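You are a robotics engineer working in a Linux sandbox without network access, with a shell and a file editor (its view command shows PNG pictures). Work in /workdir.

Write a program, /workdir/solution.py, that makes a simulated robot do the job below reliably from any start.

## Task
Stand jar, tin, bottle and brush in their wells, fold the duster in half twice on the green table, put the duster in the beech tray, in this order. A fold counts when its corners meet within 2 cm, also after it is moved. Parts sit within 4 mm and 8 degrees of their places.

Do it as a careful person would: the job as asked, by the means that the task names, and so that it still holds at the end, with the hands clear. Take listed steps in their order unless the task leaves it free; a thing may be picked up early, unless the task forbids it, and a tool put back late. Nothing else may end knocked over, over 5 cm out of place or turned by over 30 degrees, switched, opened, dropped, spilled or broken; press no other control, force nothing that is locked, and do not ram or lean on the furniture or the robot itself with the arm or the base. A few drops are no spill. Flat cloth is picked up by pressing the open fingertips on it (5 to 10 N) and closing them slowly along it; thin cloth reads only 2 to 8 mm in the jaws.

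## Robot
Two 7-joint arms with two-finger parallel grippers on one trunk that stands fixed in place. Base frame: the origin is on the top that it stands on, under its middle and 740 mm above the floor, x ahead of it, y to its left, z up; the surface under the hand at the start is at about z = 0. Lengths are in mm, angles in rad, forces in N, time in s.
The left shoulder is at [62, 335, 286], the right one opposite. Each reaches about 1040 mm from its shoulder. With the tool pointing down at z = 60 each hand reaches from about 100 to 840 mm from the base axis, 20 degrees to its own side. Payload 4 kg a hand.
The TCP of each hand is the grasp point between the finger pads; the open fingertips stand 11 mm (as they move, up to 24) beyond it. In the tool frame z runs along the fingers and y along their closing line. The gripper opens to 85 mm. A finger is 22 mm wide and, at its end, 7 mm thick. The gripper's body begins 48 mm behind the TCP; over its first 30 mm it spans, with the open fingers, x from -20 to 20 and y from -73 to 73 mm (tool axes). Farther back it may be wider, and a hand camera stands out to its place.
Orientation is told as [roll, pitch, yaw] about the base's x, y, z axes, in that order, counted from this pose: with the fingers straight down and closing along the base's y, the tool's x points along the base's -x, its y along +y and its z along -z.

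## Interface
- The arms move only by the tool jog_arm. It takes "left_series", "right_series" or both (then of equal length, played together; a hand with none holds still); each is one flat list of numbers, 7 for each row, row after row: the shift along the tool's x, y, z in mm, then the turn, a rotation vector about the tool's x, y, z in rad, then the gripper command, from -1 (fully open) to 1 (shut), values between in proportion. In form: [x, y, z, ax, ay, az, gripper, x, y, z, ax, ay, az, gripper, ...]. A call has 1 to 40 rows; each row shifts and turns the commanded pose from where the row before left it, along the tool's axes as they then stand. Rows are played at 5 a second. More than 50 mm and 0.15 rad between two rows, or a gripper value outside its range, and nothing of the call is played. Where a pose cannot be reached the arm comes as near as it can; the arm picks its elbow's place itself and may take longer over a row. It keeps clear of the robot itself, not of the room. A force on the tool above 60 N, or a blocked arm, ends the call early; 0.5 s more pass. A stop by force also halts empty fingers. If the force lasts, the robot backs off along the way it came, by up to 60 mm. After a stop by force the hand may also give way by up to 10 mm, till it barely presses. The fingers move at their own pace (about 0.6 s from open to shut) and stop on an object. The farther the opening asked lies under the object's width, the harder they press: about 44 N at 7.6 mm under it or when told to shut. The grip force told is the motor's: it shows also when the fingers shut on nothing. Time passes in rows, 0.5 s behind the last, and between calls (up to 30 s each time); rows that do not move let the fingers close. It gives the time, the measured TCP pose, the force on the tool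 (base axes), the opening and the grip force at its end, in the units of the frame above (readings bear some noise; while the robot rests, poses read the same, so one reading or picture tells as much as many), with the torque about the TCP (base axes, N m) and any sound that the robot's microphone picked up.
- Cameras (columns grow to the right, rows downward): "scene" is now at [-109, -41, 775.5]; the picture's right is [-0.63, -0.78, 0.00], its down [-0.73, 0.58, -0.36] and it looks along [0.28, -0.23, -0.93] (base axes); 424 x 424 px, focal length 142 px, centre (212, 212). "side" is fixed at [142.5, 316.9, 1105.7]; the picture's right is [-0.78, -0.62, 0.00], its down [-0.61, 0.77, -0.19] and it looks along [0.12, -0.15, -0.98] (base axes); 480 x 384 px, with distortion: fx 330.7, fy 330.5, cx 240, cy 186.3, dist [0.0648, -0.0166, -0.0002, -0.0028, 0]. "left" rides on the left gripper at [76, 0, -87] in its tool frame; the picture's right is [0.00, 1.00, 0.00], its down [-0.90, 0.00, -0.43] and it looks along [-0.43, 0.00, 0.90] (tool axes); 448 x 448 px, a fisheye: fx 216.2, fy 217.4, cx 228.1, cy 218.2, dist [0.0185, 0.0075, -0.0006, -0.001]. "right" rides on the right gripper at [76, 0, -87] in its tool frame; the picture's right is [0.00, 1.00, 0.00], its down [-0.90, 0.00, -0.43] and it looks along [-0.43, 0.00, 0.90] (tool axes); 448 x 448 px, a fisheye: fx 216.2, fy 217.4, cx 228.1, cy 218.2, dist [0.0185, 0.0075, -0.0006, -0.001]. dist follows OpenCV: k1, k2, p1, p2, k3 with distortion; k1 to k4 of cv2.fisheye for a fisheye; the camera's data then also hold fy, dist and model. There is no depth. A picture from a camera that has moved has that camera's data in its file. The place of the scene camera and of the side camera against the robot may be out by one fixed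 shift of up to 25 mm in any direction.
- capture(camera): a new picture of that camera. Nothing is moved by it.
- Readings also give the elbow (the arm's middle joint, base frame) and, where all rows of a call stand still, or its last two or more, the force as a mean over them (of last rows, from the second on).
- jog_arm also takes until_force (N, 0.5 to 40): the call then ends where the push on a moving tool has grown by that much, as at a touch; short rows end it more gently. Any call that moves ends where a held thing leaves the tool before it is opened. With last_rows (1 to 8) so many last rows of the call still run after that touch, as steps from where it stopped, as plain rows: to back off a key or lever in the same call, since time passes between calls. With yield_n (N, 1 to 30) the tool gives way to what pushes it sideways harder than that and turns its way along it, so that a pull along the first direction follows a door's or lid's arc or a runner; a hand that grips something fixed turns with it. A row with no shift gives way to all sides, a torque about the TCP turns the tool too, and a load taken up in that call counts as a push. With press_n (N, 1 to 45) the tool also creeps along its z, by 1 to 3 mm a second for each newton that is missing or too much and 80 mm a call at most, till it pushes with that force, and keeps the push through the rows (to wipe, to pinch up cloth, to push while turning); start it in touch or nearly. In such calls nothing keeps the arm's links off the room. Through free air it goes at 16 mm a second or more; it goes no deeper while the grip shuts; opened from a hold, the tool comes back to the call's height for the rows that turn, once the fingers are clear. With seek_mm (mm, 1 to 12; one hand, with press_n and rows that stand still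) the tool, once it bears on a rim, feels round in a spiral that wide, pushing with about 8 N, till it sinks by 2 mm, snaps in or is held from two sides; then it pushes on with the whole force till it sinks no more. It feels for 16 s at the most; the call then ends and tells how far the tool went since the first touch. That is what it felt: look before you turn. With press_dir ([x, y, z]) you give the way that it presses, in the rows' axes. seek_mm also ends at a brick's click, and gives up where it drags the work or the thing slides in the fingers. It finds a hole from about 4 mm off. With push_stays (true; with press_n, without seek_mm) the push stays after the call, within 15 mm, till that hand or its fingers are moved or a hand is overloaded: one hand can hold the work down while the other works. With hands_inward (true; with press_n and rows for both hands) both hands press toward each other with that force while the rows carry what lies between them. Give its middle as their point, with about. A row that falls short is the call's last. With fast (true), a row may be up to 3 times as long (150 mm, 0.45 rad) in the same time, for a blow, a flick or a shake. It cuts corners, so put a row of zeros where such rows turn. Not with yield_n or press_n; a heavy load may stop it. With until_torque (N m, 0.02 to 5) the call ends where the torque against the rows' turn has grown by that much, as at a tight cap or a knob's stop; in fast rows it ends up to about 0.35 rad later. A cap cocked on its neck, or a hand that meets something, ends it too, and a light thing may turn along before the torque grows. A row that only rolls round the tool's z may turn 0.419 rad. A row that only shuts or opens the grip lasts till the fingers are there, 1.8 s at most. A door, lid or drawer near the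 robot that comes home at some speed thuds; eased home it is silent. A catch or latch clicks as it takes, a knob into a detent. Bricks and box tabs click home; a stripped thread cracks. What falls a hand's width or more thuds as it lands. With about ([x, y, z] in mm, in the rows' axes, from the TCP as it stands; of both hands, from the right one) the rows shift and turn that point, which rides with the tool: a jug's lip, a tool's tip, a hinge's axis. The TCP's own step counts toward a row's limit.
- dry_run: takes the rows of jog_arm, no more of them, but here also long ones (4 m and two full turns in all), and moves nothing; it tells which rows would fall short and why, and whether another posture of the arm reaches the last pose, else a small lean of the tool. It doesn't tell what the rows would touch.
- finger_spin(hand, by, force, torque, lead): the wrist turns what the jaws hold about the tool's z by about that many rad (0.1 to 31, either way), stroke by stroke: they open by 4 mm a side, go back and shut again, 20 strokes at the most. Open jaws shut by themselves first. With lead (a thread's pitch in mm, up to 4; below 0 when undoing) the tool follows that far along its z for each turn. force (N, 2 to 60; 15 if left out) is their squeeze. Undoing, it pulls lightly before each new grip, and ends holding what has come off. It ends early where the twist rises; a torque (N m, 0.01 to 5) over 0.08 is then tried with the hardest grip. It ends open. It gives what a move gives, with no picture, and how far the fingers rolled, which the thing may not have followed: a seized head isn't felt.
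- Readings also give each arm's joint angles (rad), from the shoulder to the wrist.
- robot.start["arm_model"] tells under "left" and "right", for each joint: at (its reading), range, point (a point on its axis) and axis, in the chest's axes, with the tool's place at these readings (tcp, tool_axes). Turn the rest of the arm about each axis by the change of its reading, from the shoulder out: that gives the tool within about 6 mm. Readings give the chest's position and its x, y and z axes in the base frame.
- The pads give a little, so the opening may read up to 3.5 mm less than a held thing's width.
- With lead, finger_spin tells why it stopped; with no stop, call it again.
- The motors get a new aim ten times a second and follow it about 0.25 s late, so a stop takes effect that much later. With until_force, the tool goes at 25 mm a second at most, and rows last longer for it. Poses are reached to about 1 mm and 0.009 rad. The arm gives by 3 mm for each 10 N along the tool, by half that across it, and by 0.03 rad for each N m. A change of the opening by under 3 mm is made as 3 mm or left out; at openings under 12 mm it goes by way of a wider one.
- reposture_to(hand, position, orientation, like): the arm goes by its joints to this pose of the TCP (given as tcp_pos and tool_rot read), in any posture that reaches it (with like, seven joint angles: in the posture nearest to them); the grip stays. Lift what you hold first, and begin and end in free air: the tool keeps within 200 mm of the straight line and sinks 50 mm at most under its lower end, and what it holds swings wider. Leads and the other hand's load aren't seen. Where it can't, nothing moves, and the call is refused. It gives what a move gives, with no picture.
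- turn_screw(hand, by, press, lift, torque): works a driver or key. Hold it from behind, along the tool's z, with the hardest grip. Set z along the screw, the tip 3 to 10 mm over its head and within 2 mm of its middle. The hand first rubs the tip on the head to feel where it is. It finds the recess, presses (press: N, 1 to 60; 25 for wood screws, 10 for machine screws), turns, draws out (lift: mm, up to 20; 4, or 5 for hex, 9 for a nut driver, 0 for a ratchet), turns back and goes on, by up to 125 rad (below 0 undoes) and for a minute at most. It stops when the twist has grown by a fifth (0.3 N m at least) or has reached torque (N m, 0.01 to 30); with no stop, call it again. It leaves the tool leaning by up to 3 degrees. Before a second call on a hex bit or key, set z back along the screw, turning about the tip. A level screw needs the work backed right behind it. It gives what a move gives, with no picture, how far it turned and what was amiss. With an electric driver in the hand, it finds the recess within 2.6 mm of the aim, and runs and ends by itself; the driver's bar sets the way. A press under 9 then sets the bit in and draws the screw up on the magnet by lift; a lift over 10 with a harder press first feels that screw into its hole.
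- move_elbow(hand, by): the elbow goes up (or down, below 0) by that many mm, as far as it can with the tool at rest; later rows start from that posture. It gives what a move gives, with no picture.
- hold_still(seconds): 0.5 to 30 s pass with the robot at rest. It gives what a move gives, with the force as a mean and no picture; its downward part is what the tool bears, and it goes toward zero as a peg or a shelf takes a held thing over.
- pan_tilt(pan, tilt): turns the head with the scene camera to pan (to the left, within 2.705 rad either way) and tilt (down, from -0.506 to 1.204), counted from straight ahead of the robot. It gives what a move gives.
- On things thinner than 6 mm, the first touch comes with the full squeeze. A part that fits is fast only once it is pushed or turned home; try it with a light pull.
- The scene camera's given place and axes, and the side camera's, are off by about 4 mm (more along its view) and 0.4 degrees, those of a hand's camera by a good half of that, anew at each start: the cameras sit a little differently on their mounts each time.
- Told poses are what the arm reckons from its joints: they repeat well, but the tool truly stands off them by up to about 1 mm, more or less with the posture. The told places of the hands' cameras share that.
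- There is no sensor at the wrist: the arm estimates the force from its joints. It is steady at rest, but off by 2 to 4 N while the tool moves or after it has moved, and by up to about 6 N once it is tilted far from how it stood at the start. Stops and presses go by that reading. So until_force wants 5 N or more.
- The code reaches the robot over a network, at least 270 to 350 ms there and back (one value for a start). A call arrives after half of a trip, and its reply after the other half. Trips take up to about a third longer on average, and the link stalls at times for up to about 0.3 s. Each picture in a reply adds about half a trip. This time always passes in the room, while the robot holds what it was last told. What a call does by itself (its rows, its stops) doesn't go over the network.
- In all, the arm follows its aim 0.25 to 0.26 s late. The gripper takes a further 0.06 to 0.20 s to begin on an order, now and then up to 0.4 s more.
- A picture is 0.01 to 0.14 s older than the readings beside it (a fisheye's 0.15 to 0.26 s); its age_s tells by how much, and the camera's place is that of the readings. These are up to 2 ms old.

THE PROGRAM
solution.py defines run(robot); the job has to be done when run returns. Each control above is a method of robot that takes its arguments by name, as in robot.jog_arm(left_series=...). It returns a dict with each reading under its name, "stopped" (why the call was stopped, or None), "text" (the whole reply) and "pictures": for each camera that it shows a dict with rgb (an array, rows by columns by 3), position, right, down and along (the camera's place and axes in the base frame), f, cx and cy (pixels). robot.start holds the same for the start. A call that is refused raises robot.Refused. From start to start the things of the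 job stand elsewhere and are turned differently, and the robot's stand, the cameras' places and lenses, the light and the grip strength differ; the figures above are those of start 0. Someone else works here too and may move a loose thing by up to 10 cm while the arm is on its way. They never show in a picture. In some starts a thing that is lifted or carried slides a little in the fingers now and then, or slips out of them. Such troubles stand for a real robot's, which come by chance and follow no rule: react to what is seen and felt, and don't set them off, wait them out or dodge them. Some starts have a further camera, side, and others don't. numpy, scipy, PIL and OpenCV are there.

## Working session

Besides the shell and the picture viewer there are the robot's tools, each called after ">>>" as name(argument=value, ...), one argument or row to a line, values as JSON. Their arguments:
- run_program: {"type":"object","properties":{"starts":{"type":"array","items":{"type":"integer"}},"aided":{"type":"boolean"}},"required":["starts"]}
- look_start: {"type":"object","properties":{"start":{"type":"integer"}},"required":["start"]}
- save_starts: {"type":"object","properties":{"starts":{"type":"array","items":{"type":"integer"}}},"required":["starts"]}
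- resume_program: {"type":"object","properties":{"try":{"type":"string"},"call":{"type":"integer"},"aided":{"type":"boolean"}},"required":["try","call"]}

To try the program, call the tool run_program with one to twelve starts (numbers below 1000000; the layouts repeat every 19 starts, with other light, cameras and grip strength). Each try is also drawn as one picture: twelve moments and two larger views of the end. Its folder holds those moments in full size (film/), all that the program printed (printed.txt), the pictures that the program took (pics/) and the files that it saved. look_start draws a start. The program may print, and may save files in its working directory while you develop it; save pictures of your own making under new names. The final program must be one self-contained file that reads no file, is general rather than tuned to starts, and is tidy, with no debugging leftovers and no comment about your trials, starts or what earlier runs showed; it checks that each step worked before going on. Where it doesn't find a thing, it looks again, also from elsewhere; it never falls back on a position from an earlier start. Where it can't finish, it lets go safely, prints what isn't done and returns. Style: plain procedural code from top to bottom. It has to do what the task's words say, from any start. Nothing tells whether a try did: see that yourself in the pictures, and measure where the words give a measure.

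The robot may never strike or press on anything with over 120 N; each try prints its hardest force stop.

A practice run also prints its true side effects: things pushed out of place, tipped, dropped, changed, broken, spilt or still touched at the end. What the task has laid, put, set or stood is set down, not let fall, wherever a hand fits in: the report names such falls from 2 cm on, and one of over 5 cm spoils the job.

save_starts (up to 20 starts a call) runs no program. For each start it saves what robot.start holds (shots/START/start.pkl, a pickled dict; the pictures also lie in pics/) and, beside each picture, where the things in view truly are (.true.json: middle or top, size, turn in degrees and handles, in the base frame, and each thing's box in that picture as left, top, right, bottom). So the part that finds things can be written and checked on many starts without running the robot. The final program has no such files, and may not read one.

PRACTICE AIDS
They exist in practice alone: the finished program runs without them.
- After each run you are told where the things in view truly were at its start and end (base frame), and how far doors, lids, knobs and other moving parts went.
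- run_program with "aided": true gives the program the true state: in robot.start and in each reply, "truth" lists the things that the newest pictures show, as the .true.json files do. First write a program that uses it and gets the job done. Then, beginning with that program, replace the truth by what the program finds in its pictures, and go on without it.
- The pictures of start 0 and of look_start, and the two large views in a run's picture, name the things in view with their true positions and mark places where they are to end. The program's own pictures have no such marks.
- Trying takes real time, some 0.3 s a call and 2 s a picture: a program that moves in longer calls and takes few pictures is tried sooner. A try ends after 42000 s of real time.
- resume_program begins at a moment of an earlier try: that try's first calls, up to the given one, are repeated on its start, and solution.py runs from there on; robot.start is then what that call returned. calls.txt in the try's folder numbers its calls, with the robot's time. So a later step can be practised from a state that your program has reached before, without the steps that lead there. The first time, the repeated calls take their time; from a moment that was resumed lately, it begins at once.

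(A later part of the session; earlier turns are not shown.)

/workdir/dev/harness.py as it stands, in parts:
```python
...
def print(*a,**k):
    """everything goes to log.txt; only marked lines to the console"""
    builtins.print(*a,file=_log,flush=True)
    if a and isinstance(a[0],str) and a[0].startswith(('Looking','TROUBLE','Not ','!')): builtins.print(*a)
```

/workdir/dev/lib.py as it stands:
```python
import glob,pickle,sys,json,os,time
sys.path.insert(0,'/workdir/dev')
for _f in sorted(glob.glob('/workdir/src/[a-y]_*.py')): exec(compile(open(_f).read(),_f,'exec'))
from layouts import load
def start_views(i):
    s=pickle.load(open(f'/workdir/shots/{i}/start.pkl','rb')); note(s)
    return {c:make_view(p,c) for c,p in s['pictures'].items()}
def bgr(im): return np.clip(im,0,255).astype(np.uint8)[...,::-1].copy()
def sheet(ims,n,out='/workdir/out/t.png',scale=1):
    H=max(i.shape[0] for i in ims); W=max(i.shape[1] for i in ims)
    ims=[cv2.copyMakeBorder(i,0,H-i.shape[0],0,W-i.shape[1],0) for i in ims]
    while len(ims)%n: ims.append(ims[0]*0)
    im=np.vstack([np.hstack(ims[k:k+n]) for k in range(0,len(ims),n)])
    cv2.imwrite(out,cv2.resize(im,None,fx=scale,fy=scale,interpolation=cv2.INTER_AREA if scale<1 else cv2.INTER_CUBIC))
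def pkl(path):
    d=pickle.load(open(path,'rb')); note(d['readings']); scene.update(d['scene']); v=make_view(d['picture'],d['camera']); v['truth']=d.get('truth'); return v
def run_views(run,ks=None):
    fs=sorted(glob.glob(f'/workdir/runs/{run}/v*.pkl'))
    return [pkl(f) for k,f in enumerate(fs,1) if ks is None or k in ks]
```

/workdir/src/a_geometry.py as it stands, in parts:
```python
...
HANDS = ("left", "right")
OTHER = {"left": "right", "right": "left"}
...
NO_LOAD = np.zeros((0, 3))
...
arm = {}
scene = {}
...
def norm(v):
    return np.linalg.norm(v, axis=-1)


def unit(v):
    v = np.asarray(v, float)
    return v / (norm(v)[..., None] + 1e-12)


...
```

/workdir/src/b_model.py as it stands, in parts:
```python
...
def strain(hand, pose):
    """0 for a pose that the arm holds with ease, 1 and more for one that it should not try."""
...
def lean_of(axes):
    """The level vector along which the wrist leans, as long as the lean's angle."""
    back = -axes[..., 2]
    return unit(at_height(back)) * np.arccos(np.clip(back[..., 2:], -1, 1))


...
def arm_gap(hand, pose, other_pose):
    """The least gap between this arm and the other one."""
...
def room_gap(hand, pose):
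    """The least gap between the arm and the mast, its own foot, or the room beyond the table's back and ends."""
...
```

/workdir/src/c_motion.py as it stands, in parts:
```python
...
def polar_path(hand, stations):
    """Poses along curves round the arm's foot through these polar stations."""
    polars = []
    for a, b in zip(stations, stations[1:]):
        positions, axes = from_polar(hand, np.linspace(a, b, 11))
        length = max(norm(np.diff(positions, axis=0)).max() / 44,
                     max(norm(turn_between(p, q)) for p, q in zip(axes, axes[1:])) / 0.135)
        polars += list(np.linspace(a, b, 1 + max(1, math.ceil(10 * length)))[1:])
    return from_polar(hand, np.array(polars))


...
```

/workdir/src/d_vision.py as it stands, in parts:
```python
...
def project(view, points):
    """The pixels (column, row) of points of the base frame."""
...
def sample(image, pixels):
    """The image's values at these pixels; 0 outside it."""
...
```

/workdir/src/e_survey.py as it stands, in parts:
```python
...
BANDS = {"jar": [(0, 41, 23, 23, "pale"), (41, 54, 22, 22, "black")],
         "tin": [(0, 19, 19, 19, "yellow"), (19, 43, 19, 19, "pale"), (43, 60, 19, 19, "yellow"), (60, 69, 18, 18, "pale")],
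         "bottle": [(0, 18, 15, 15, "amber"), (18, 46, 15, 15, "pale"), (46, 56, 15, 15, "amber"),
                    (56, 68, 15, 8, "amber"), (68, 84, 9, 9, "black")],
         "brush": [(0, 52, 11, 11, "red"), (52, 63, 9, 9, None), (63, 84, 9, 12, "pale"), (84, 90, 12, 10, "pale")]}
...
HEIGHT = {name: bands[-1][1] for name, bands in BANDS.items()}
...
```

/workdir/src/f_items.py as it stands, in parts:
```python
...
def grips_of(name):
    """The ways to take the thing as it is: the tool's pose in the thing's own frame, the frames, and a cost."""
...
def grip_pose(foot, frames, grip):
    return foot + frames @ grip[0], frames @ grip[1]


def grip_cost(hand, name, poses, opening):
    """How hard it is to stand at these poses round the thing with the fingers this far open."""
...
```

>>> run_program(
  starts=[19,23,26,31,32,35],
  aided=true,
)

```text
start 19: the program ran to its end; ended at 302 s after 111 calls; force stops 0; side effects: none; picture: runs/026_start19/film.png
truly, at the start (base frame, mm): oak holder middle [177.0, 73.0, 14.0], turned -39.0 degrees; beeswax jar middle [340.0, -3.0, 27.0], turned 108.0 degrees; polish tin middle [149.0, -131.0, 43.0], turned -45.0 degrees; oil bottle middle [254.0, -228.0, 15.0], turned -135.0 degrees; stubby brush middle [270.0, -52.0, 53.0], turned 96.0 degrees; duster middle [434.0, 460.0, 25.0], its own corners [[390.0, 485.0, 1.0], [495.0, 543.0, 7.0], [527.0, 482.0, 1.0], [379.0, 440.0, 1.0]], 17% lying open; green table top [88.0, 138.0, 0.0], turned 45.0 degrees; beech tray top [647.0, 341.0, 4.0], turned 63.0 degrees; polish board middle [230.0, -117.0, 4.0], turned 45.0 degrees; beech tray middle [647.0, 341.0, 13.0], turned 63.0 degrees
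truly, at the end (base frame, mm): oak holder middle [177.0, 73.0, 14.0], turned -39.0 degrees; beeswax jar middle [124.0, 117.0, 35.0], turned 54.0 degrees; polish tin middle [167.0, 81.0, 43.0], turned -10.0 degrees; oil bottle middle [204.0, 51.0, 50.0], turned -155.0 degrees; stubby brush middle [237.0, 23.0, 53.0], turned 177.0 degrees; duster middle [434.0, 460.0, 25.0], its own corners [[390.0, 485.0, 1.0], [495.0, 543.0, 7.0], [527.0, 482.0, 1.0], [379.0, 440.0, 1.0]], 17% lying open; green table top [88.0, 138.0, 0.0], turned 45.0 degrees; beech tray top [647.0, 341.0, 4.0], turned 63.0 degrees; polish board middle [230.0, -117.0, 4.0], turned 45.0 degrees
Looking again: the bottle is not in view.

start 23: the program ran to its end; ended at 304 s after 115 calls; force stops 0; side effects: none; picture: runs/026_start23/film.png
truly, at the start (base frame, mm): oak holder middle [187.0, -29.0, 14.0], turned 81.0 degrees; beeswax jar middle [317.0, 249.0, 27.0], turned 160.0 degrees; polish tin middle [261.0, -27.0, 19.0], turned -89.0 degrees; oil bottle middle [365.0, 43.0, 50.0], turned -15.0 degrees; stubby brush middle [337.0, 142.0, 53.0], turned -23.0 degrees; duster middle [113.0, 668.0, 25.0], its own corners [[68.0, 668.0, 2.0], [97.0, 756.0, 5.0], [167.0, 745.0, 1.0], [87.0, 558.0, 11.0]], 19% lying open; green table top [65.0, 160.0, 0.0], turned 90.0 degrees; beech tray top [326.0, 701.0, 4.0], turned 74.0 degrees; polish board middle [345.0, 80.0, 4.0], turned 90.0 degrees; beech tray middle [326.0, 701.0, 13.0], turned 74.0 degrees
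truly, at the end (base frame, mm): oak holder middle [187.0, -29.0, 14.0], turned 81.0 degrees; beeswax jar middle [176.0, -97.0, 35.0], turned -120.0 degrees; polish tin middle [185.0, -43.0, 43.0], turned 147.0 degrees; oil bottle middle [193.0, 5.0, 50.0], turned -69.0 degrees; stubby brush middle [200.0, 48.0, 53.0], turned -91.0 degrees; duster middle [113.0, 668.0, 25.0], its own corners [[68.0, 668.0, 2.0], [97.0, 756.0, 5.0], [167.0, 745.0, 1.0], [87.0, 558.0, 11.0]], 19% lying open; green table top [65.0, 160.0, 0.0], turned 90.0 degrees; beech tray top [326.0, 701.0, 4.0], turned 74.0 degrees; polish board middle [345.0, 80.0, 4.0], turned 90.0 degrees
Looking again: the jar is not seen in its well.

start 26: the program ran to its end; ended at 242 s after 99 calls; force stops 0; side effects: none; picture: runs/026_start26/film.png
truly, at the start (base frame, mm): oak holder middle [109.0, 128.0, 14.0], turned -171.0 degrees; beeswax jar middle [309.0, 179.0, 27.0], turned -73.0 degrees; polish tin middle [390.0, -52.0, 19.0], turned -92.0 degrees; oil bottle middle [265.0, -71.0, 50.0], turned 40.0 degrees; stubby brush middle [318.0, 40.0, 53.0], turned 86.0 degrees; duster middle [62.0, 687.0, 24.0], its own corners [[11.0, 692.0, 1.0], [72.0, 765.0, 4.0], [138.0, 742.0, 3.0], [6.0, 599.0, 15.0]], 19% lying open; green table top [15.0, 110.0, 0.0], turned 90.0 degrees; beech tray top [280.0, 555.0, 4.0], turned 90.0 degrees; beech tray middle [280.0, 555.0, 13.0], turned 90.0 degrees; polish board middle [289.0, 24.0, 4.0], turned 86.0 degrees
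truly, at the end (base frame, mm): oak holder middle [109.0, 129.0, 14.0], turned -171.0 degrees; beeswax jar middle [177.0, 139.0, 35.0], turned 26.0 degrees; polish tin middle [121.0, 131.0, 43.0], turned 148.0 degrees; oil bottle middle [75.0, 123.0, 50.0], turned 4.0 degrees; stubby brush middle [32.0, 116.0, 53.0], turned 36.0 degrees; duster middle [62.0, 687.0, 24.0], its own corners [[11.0, 692.0, 1.0], [72.0, 765.0, 4.0], [138.0, 742.0, 3.0], [6.0, 599.0, 15.0]], 19% lying open; green table top [15.0, 110.0, 0.0], turned 90.0 degrees; beech tray top [280.0, 555.0, 4.0], turned 90.0 degrees; polish board middle [289.0, 24.0, 4.0], turned 86.0 degrees; beech tray middle [280.0, 555.0, 13.0], turned 90.0 degrees

start 31: the program ran to its end; ended at 509 s after 205 calls; force stops 0; side effects: none; picture: runs/026_start31/film.png
truly, at the start (base frame, mm): oak holder middle [233.0, 132.0, 14.0], turned 81.0 degrees; beeswax jar middle [413.0, 156.0, 35.0], turned 146.0 degrees; polish tin middle [396.0, 82.0, 43.0], turned 174.0 degrees; oil bottle middle [308.0, 25.0, 15.0], turned -71.0 degrees; stubby brush middle [362.0, 297.0, 45.0], turned 8.0 degrees; duster middle [92.0, 748.0, 24.0], its own corners [[40.0, 763.0, 1.0], [106.0, 825.0, 9.0], [152.0, 817.0, 1.0], [61.0, 645.0, 12.0]], 20% lying open; green table top [115.0, 210.0, 0.0], turned 90.0 degrees; beech tray top [386.0, 747.0, 4.0], turned 86.0 degrees; beech tray middle [386.0, 747.0, 13.0], turned 86.0 degrees; polish board middle [380.0, 149.0, 4.0], turned 99.0 degrees
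truly, at the end (base frame, mm): oak holder middle [228.0, 125.0, 14.0], turned 81.0 degrees; beeswax jar middle [217.0, 57.0, 35.0], turned 166.0 degrees; polish tin middle [226.0, 113.0, 43.0], turned -150.0 degrees; oil bottle middle [232.0, 160.0, 50.0], turned -8.0 degrees; stubby brush middle [241.0, 203.0, 53.0], turned -91.0 degrees; duster middle [92.0, 748.0, 24.0], its own corners [[40.0, 763.0, 1.0], [106.0, 825.0, 9.0], [152.0, 817.0, 1.0], [61.0, 645.0, 12.0]], 20% lying open; green table top [115.0, 210.0, 0.0], turned 90.0 degrees; beech tray top [386.0, 747.0, 4.0], turned 86.0 degrees; polish board middle [380.0, 149.0, 4.0], turned 99.0 degrees
Looking again: the left hand cannot get there: it found no way there; nothing moved.
Looking again: the left hand cannot get there: it found no way there; nothing moved.
Looking again: the left hand cannot get there: it found no way there; nothing moved.
Looking again: the left hand cannot get there: it found no way there; nothing moved.
Looking again: the left hand cannot get there: it found no way there; nothing moved.
Looking again: the left hand cannot get there: it found no way there; nothing moved.
Looking again: the left hand cannot get there: it found no way there; nothing moved.
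Looking again: the left hand cannot get there: it found no way there; nothing moved.

start 32: the program ran to its end; ended at 339 s after 121 calls; force stops 0; side effects: none; picture: runs/026_start32/film.png
truly, at the start (base frame, mm): oak holder middle [175.0, 33.0, 14.0], turned 45.0 degrees; beeswax jar middle [358.0, 249.0, 27.0], turned -23.0 degrees; polish tin middle [446.0, 177.0, 19.0], turned 89.0 degrees; oil bottle middle [339.0, 0.0, 50.0], turned 166.0 degrees; stubby brush middle [373.0, 98.0, 53.0], turned 90.0 degrees; duster middle [106.0, 713.0, 21.0], its own corners [[63.0, 708.0, 1.0], [71.0, 816.0, 23.0], [171.0, 782.0, 1.0], [77.0, 671.0, 1.0]], 19% lying open; green table top [65.0, 160.0, 0.0], turned 90.0 degrees; beech tray top [331.0, 608.0, 4.0], turned 92.0 degrees; polish board middle [345.0, 80.0, 4.0], turned 90.0 degrees; beech tray middle [331.0, 608.0, 13.0], turned 92.0 degrees
truly, at the end (base frame, mm): oak holder middle [175.0, 33.0, 14.0], turned 45.0 degrees; beeswax jar middle [127.0, -16.0, 35.0], turned -38.0 degrees; polish tin middle [165.0, 24.0, 43.0], turned -145.0 degrees; oil bottle middle [200.0, 57.0, 50.0], turned 73.0 degrees; stubby brush middle [230.0, 89.0, 53.0], turned -15.0 degrees; duster middle [106.0, 713.0, 21.0], its own corners [[63.0, 708.0, 1.0], [71.0, 816.0, 23.0], [171.0, 782.0, 1.0], [77.0, 671.0, 1.0]], 19% lying open; green table top [65.0, 160.0, 0.0], turned 90.0 degrees; beech tray top [331.0, 608.0, 4.0], turned 92.0 degrees; polish board middle [345.0, 80.0, 4.0], turned 90.0 degrees
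Looking again: the tin is not in view.

start 35: the program ran to its end; ended at 659 s after 191 calls; force stops 0; side effects: none; picture: runs/026_start35/film.png
truly, at the start (base frame, mm): oak holder middle [323.0, 73.0, 14.0], turned -131.0 degrees; beeswax jar middle [397.0, -10.0, 35.0], turned 130.0 degrees; polish tin middle [223.0, -206.0, 19.0], turned -47.0 degrees; oil bottle middle [319.0, -135.0, 50.0], turned 59.0 degrees; stubby brush middle [342.0, -56.0, 53.0], turned 147.0 degrees; duster middle [609.0, 586.0, 24.0], its own corners [[594.0, 643.0, 4.0], [682.0, 618.0, 5.0], [699.0, 563.0, 1.0], [501.0, 573.0, 10.0]], 18% lying open; green table top [194.0, 173.0, 0.0], turned 45.0 degrees; beech tray top [774.0, 367.0, 4.0], turned 50.0 degrees; polish board middle [332.0, -81.0, 4.0], turned 44.0 degrees; beech tray middle [774.0, 367.0, 13.0], turned 50.0 degrees
truly, at the end (base frame, mm): oak holder middle [323.0, 73.0, 14.0], turned -131.0 degrees; beeswax jar middle [368.0, 126.0, 35.0], turned 105.0 degrees; polish tin middle [223.0, -206.0, 19.0], turned -47.0 degrees; oil bottle middle [319.0, -135.0, 50.0], turned 59.0 degrees; stubby brush middle [342.0, -56.0, 53.0], turned 147.0 degrees; duster middle [609.0, 586.0, 24.0], its own corners [[594.0, 643.0, 4.0], [682.0, 618.0, 5.0], [699.0, 563.0, 1.0], [501.0, 573.0, 10.0]], 18% lying open; green table top [194.0, 173.0, 0.0], turned 45.0 degrees; beech tray top [774.0, 367.0, 4.0], turned 50.0 degrees; polish board middle [332.0, -81.0, 4.0], turned 44.0 degrees
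Looking again: no hand can get at the tin.
Looking again: no hand can get at the tin.
Looking again: no hand can get at the jar.
Looking again: the left hand cannot get there: it found no way there; nothing moved.
Looking again: the jar is not where it was.
Looking again: the left hand cannot get there: it found no way there; nothing moved.
Looking again: the left hand cannot get there: it found no way there; nothing moved.
Looking again: the left hand cannot get there: it found no way there; nothing moved.
Looking again: no hand can get at the tin.
TROUBLE not all four things could be stood in their wells
```

```bash
cd /workdir && for s in 19 23 32; do echo "== $s"; grep -B4 Looking runs/026_start$s/log.txt | cut -c1-200; done; echo == 31; grep -n -B3 -A1 Looking runs/026_start31/log.txt | head -24| cut -c1-250; grep -E "down|seek|over" runs/026_start31/log.txt | tr '\n' ';'; echo; echo == 35; cut -c1-220 runs/026_start35/log.txt | head -40
```

```text
== 19
plan bottle right 0.15 False [ 0.5  -0.48  0.  ]
near bottle 0.59 1.36 [-0.9  1.5  0. ]
held bottle 29.6 35.0
stood 2.2
Looking again: the bottle is not in view.
== 23
over jar 1.56 [ 0.2  0.5 28. ]
down 8.4 [-1.1, 0.4, 1.7]
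holder 1.79 [ 0.1 -0.  -0.9]
well jar 1.36 [-0.1  4.1  0. ]
Looking again: the jar is not seen in its well.
== 32
plan tin left 0.09 False [0.6 0.  0. ]
near tin 0.32 0.97 [0.2 0.6 0. ]
held tin 37.7 23.2
stood -1.2
Looking again: the tin is not in view.
== 31
25-near bottle 0.79 1.06 [-0.3 -1.1  0. ]
26-held bottle 29.4 23.2
27-stood 1.4
28:Looking again: the left hand cannot get there: it found no way there; nothing moved.
29:Looking again: the left hand cannot get there: it found no way there; nothing moved.
30:Looking again: the left hand cannot get there: it found no way there; nothing moved.
31:Looking again: the left hand cannot get there: it found no way there; nothing moved.
32:Looking again: the left hand cannot get there: it found no way there; nothing moved.
33:Looking again: the left hand cannot get there: it found no way there; nothing moved.
34:Looking again: the left hand cannot get there: it found no way there; nothing moved.
35:Looking again: the left hand cannot get there: it found no way there; nothing moved.
36-   [165] jog_arm t=405.1 ["left hand out of reach, approached as far as the arm can: row 18 (row 18: the arm would meet the robot's body; short by 43.0 mm and 0.122 rad)"]
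over jar 1.57 [ 0.4 -0.2 28. ];down 9.1 [1.6, -0.2, 1.1];over tin 1.41 [ 0.3  0.5 28. ];down 6.5 [2.4, 0.7, 1.0];over bottle 1.41 [ 0.2 -0.9 28. ];down 25.1 [1.5, 0.6, 1.3];seek 8.2 [7.9, 1.8, 10.0];over brush 1.27 [-1.   2.8 28. ];down 7.5 [2.3, -0.1, 0.8];
== 35
holder 2.01 [-3.1 -4.8 -1.2]
holder 2.02 [ 3.7  6.2 -1.5]
mount left [ -3.6   0.9  -1.3 323.   72.8]
top jar 0.81 1.41 [397.2 -11.2  35. ] [0. 0. 1.]
plan jar left -0.03 True [-0. -0.  0.]
near jar 0.51 1.55 [-0.3  1.8  0. ]
held jar 46.1 19.9
over jar 1.67 [-0.3 -0.3 28. ]
down 8.2 [-2.7, 2.3, 0.3]
holder 1.92 [-0.4 -0.4 -0.1]
well jar 1.47 [0.5 1.5 0. ]
Looking again: no hand can get at the tin.
Looking again: no hand can get at the tin.
top jar 0.41 0.95 [-5.5 16.6 23. ] [-0.68  0.73  0.  ]
Looking again: no hand can get at the jar.
top jar 0.64 0.83 [-12. -16.  27.] [0. 0. 1.]
plan jar left 1.29 True [ 0.35 -0.2   0.  ]
   [89] jog_arm t=315.6 ["left hand out of reach, approached as far as the arm can: row 5 (row 5: the arm would meet the robot's body; short by 2.0 mm and 0.105 rad)"]
Looking again: the left hand cannot get there: it found no way there; nothing moved.
top jar 0.41 0.75 [-5.2  4.5 23. ] [1.   0.02 0.  ]
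plan jar left 0.39 False [0.8  0.02 0.  ]
near jar 0.06 0.2 [ -1.3 -14.2   0. ]
Looking again: the jar is not where it was.
top jar 0.56 0.81 [-12.2 -15.7  27. ] [0. 0. 1.]
plan jar left 1.3 True [ 0.35 -0.2   0.  ]
   [131] jog_arm t=467.9 ["left hand out of reach, approached as far as the arm can: row 5 (row 5: the arm would meet the robot's body; short by 2.0 mm and 0.105 rad)"]
Looking again: the left hand cannot get there: it found no way there; nothing moved.
top jar 0.59 0.7 [  7.4 -30.   27. ] [0. 0. 1.]
plan jar left 0.83 True [ 0.14 -0.14  0.  ]
   [151] jog_arm t=539.4 ["left hand out of reach, approached as far as the arm can: row 8 (row 8: the arm would meet the robot's body; short by 1.0 mm and 0.052 rad)"]
Looking again: the left hand cannot get there: it found no way there; nothing moved.
top jar 0.64 0.78 [-12. -16.  27.] [0. 0. 1.]
plan jar left 1.29 True [ 0.35 -0.2   0.  ]
   [171] jog_arm t=609.5 ["left hand out of reach, approached as far as the arm can: row 5 (row 5: the arm would meet the robot's body; short by 2.0 mm and 0.122 rad)"]
Looking again: the left hand cannot get there: it found no way there; nothing moved.
Looking again: no hand can get at the tin.
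TROUBLE not all four things could be stood in their wells
   == end call 187 sim 658.5 wall 629
```

```bash
cd /workdir && cat > /tmp/a.py <<'E'
exec(open('/workdir/dev/lib.py').read())
ims=[]
def mark(v):
    im=bgr(v['rgb']*(0.6+0.4*v['free'][...,None]))
    for n in BANDS:
        if n in scene:
            f,a=scene[n]; p=project(v,np.array([f,f+a*HEIGHT[n]])).astype(int); cv2.line(im,tuple(p[0].tolist()),tuple(p[1].tolist()),(255,0,255),1)
    return im[:340]
def V(r,k): scene.clear(); return pkl(f'runs/{r}/v{k:03d}.pkl')
for r,name in(('026_start19','bottle'),('026_start32','tin')):
    fs=sorted(glob.glob(f'runs/{r}/v*.pkl'))
    for k in range(1,len(fs)):
        v=V(r,k)
        if name in scene and scene[name][1][2]>.5: ims+= [mark(v),mark(V(r,k+1))]; print(r,k,scene[name],[t['centre'] for t in v['truth'] if name in t['name']]); break
v=V('026_start23',13); ims.append(mark(v))
v=V('026_start35',13); ims.append(mark(v))
v=V('026_start35',20); ims.append(mark(v)); v=V('026_start35',14); ims.append(mark(v))
sheet(ims,4)
V('026_start35',13); print({n:scene[n] for n in BANDS}); arm['left','load']=arm['right','load']=NO_LOAD
for h in HANDS:
    for g,fr,e in grips_of('tin')[::3]:
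        p=grip_pose(scene['tin'][0],fr,g); print(h,lean_of(p[1]).round(2),strain(h,p).round(2),room_gap(h,p).round(),arm_gap(h,p,scene['park'][OTHER[h]]).round(),grip_cost(h,'tin',p,60).round(2))
E
python3 /tmp/a.py; tail -n 3 runs/026_start31/calls.txt; grep -c repost runs/026_start31/calls.txt
```

```text
026_start19 21 (array([ 65.08624522, -80.17241683,   0.        ]), array([0., 0., 1.])) [[64.0, -79.0, 42.0]]
026_start32 18 (array([330.99438113, 258.76783597,   0.        ]), array([0., 0., 1.])) [[331.0, 260.0, 35.0]]
{'jar': (array([368.0357457 , 125.54125855,   8.        ]), array([0., 0., 1.])), 'tin': (array([ 250.42853329, -189.82382747,   19.        ]), array([-0.76604444, -0.64278761,  0.        ])), 'bottle': (array([ 320., -136.,    8.]), array([0., 0., 1.])), 'brush': (array([344., -56.,   8.]), array([0., 0., 1.]))}
left [[-0.31 -0.26  0.  ]] [0.] [101.] [-16.] [3.09]
left [[-0.38 -0.32  0.  ]] [0.] [89.] [-48.] [5.44]
left [[-0.46 -0.39  0.  ]] [0.] [78.] [-75.] [7.96]
left [[-0.54 -0.45  0.  ]] [0.01] [67.] [-72.] [7.7]
left [[-0.61 -0.51  0.  ]] [0.19] [58.] [-73.] [7.92]
left [[-0.69 -0.58  0.  ]] [0.57] [51.] [-64.] [7.94]
left [[-0.77 -0.64  0.  ]] [1.13] [44.] [-58.] [12.17]
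left [[-0.31 -0.26  0.  ]] [0.] [101.] [-16.] [3.14]
left [[-0.38 -0.32  0.  ]] [0.] [89.] [-48.] [5.49]
left [[-0.46 -0.39  0.  ]] [0.] [78.] [-75.] [8.01]
left [[-0.54 -0.45  0.  ]] [0.01] [67.] [-72.] [7.76]
left [[-0.61 -0.51  0.  ]] [0.19] [58.] [-73.] [7.97]
left [[-0.69 -0.58  0.  ]] [0.57] [51.] [-64.] [7.53]
left [[-0.77 -0.64  0.  ]] [1.13] [44.] [-58.] [7.61]
right [[-0.31 -0.26  0.  ]] [18.94] [6.] [462.] [20.59]
right [[-0.38 -0.32  0.  ]] [24.6] [-16.] [465.] [27.61]
right [[-0.46 -0.39  0.  ]] [30.02] [-38.] [468.] [34.93]
right [[-0.54 -0.45  0.  ]] [29.46] [-58.] [471.] [36.51]
right [[-0.61 -0.51  0.  ]] [23.88] [-74.] [474.] [32.99]
right [[-0.69 -0.58  0.  ]] [18.3] [-81.] [477.] [28.74]
right [[-0.77 -0.64  0.  ]] [13.38] [-73.] [479.] [26.89]
right [[-0.31 -0.26  0.  ]] [18.94] [8.] [462.] [20.27]
right [[-0.38 -0.32  0.  ]] [24.6] [-16.] [465.] [27.42]
right [[-0.46 -0.39  0.  ]] [30.02] [-38.] [468.] [34.74]
right [[-0.54 -0.45  0.  ]] [29.46] [-58.] [471.] [36.33]
right [[-0.61 -0.51  0.  ]] [23.88] [-74.] [474.] [32.8]
right [[-0.69 -0.58  0.  ]] [18.3] [-81.] [477.] [28.09]
right [[-0.77 -0.64  0.  ]] [13.38] [-73.] [479.] [22.09]
195 506.4 s jog_arm
196 508.1 s jog_arm
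197 508.4 s capture
3
```

View /workdir/out/t.png

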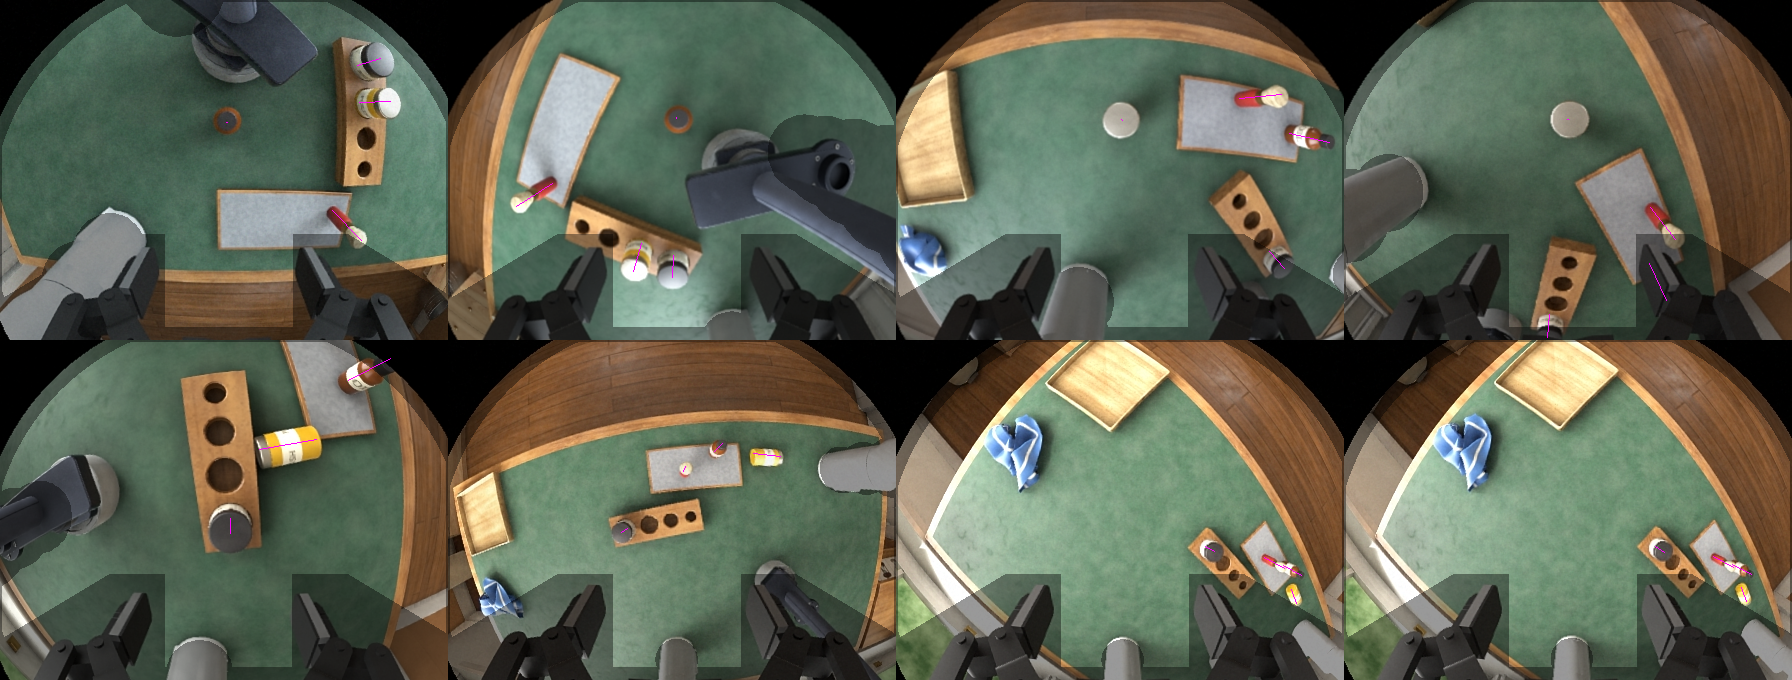

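```bash
cd /workdir && cat > /tmp/a.py <<'E'
exec(open('/workdir/dev/lib.py').read())
c=[]
for r in ['026_start19','026_start23','026_start26','026_start32']:
    for v in run_views(r):
        p=np.array([0,0,120.]); px=project(v,p)
        if np.hypot(*(px-224))<170 and px[1]<250: c.append(v)
print(len(c))
def side(v): w=unit(np.array([0,0,120.])-v['position']); return abs(w[1])
c.sort(key=side,reverse=True)
ims=[]
for v in c[:4]:
    A,B=np.meshgrid(np.arange(-200,200,1.),np.arange(480,-60,-1.)); P=np.stack([A,0*A,B],-1)
    im=bgr(sample(v['rgb'],project(v,P))*1.4)
    for x in range(-200,200,50): cv2.line(im,(x+200,0),(x+200,540),(0,200,200),1 if x else 2)
    for z in range(0,480,50): cv2.line(im,(0,480-z),(400,480-z),(0,200,200),1); cv2.putText(im,str(z),(2,478-z),0,.4,(0,255,255),1)
    cv2.putText(im,str(v['position'].round()),(60,14),0,.5,(255,255,255),1); ims.append(im)
c.sort(key=lambda v:norm(v['position'][:2]))
for v in c[:4]:
    A,B=np.meshgrid(np.arange(-200,200,1.),np.arange(200,-200,-1.)); P=np.stack([A,B,0*A],-1)
    im=bgr(sample(v['rgb'],project(v,P))*1.4)
    for x in range(-200,200,50): cv2.line(im,(x+200,0),(x+200,400),(0,200,200),1 if x else 2); cv2.line(im,(0,x+200),(400,x+200),(0,200,200),1 if x else 2)
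    cv2.putText(im,str(v['position'].round()),(60,14),0,.5,(255,255,255),1); ims.append(im)
sheet(ims,4)
E
python3 /tmp/a.py
```

```text
3
```

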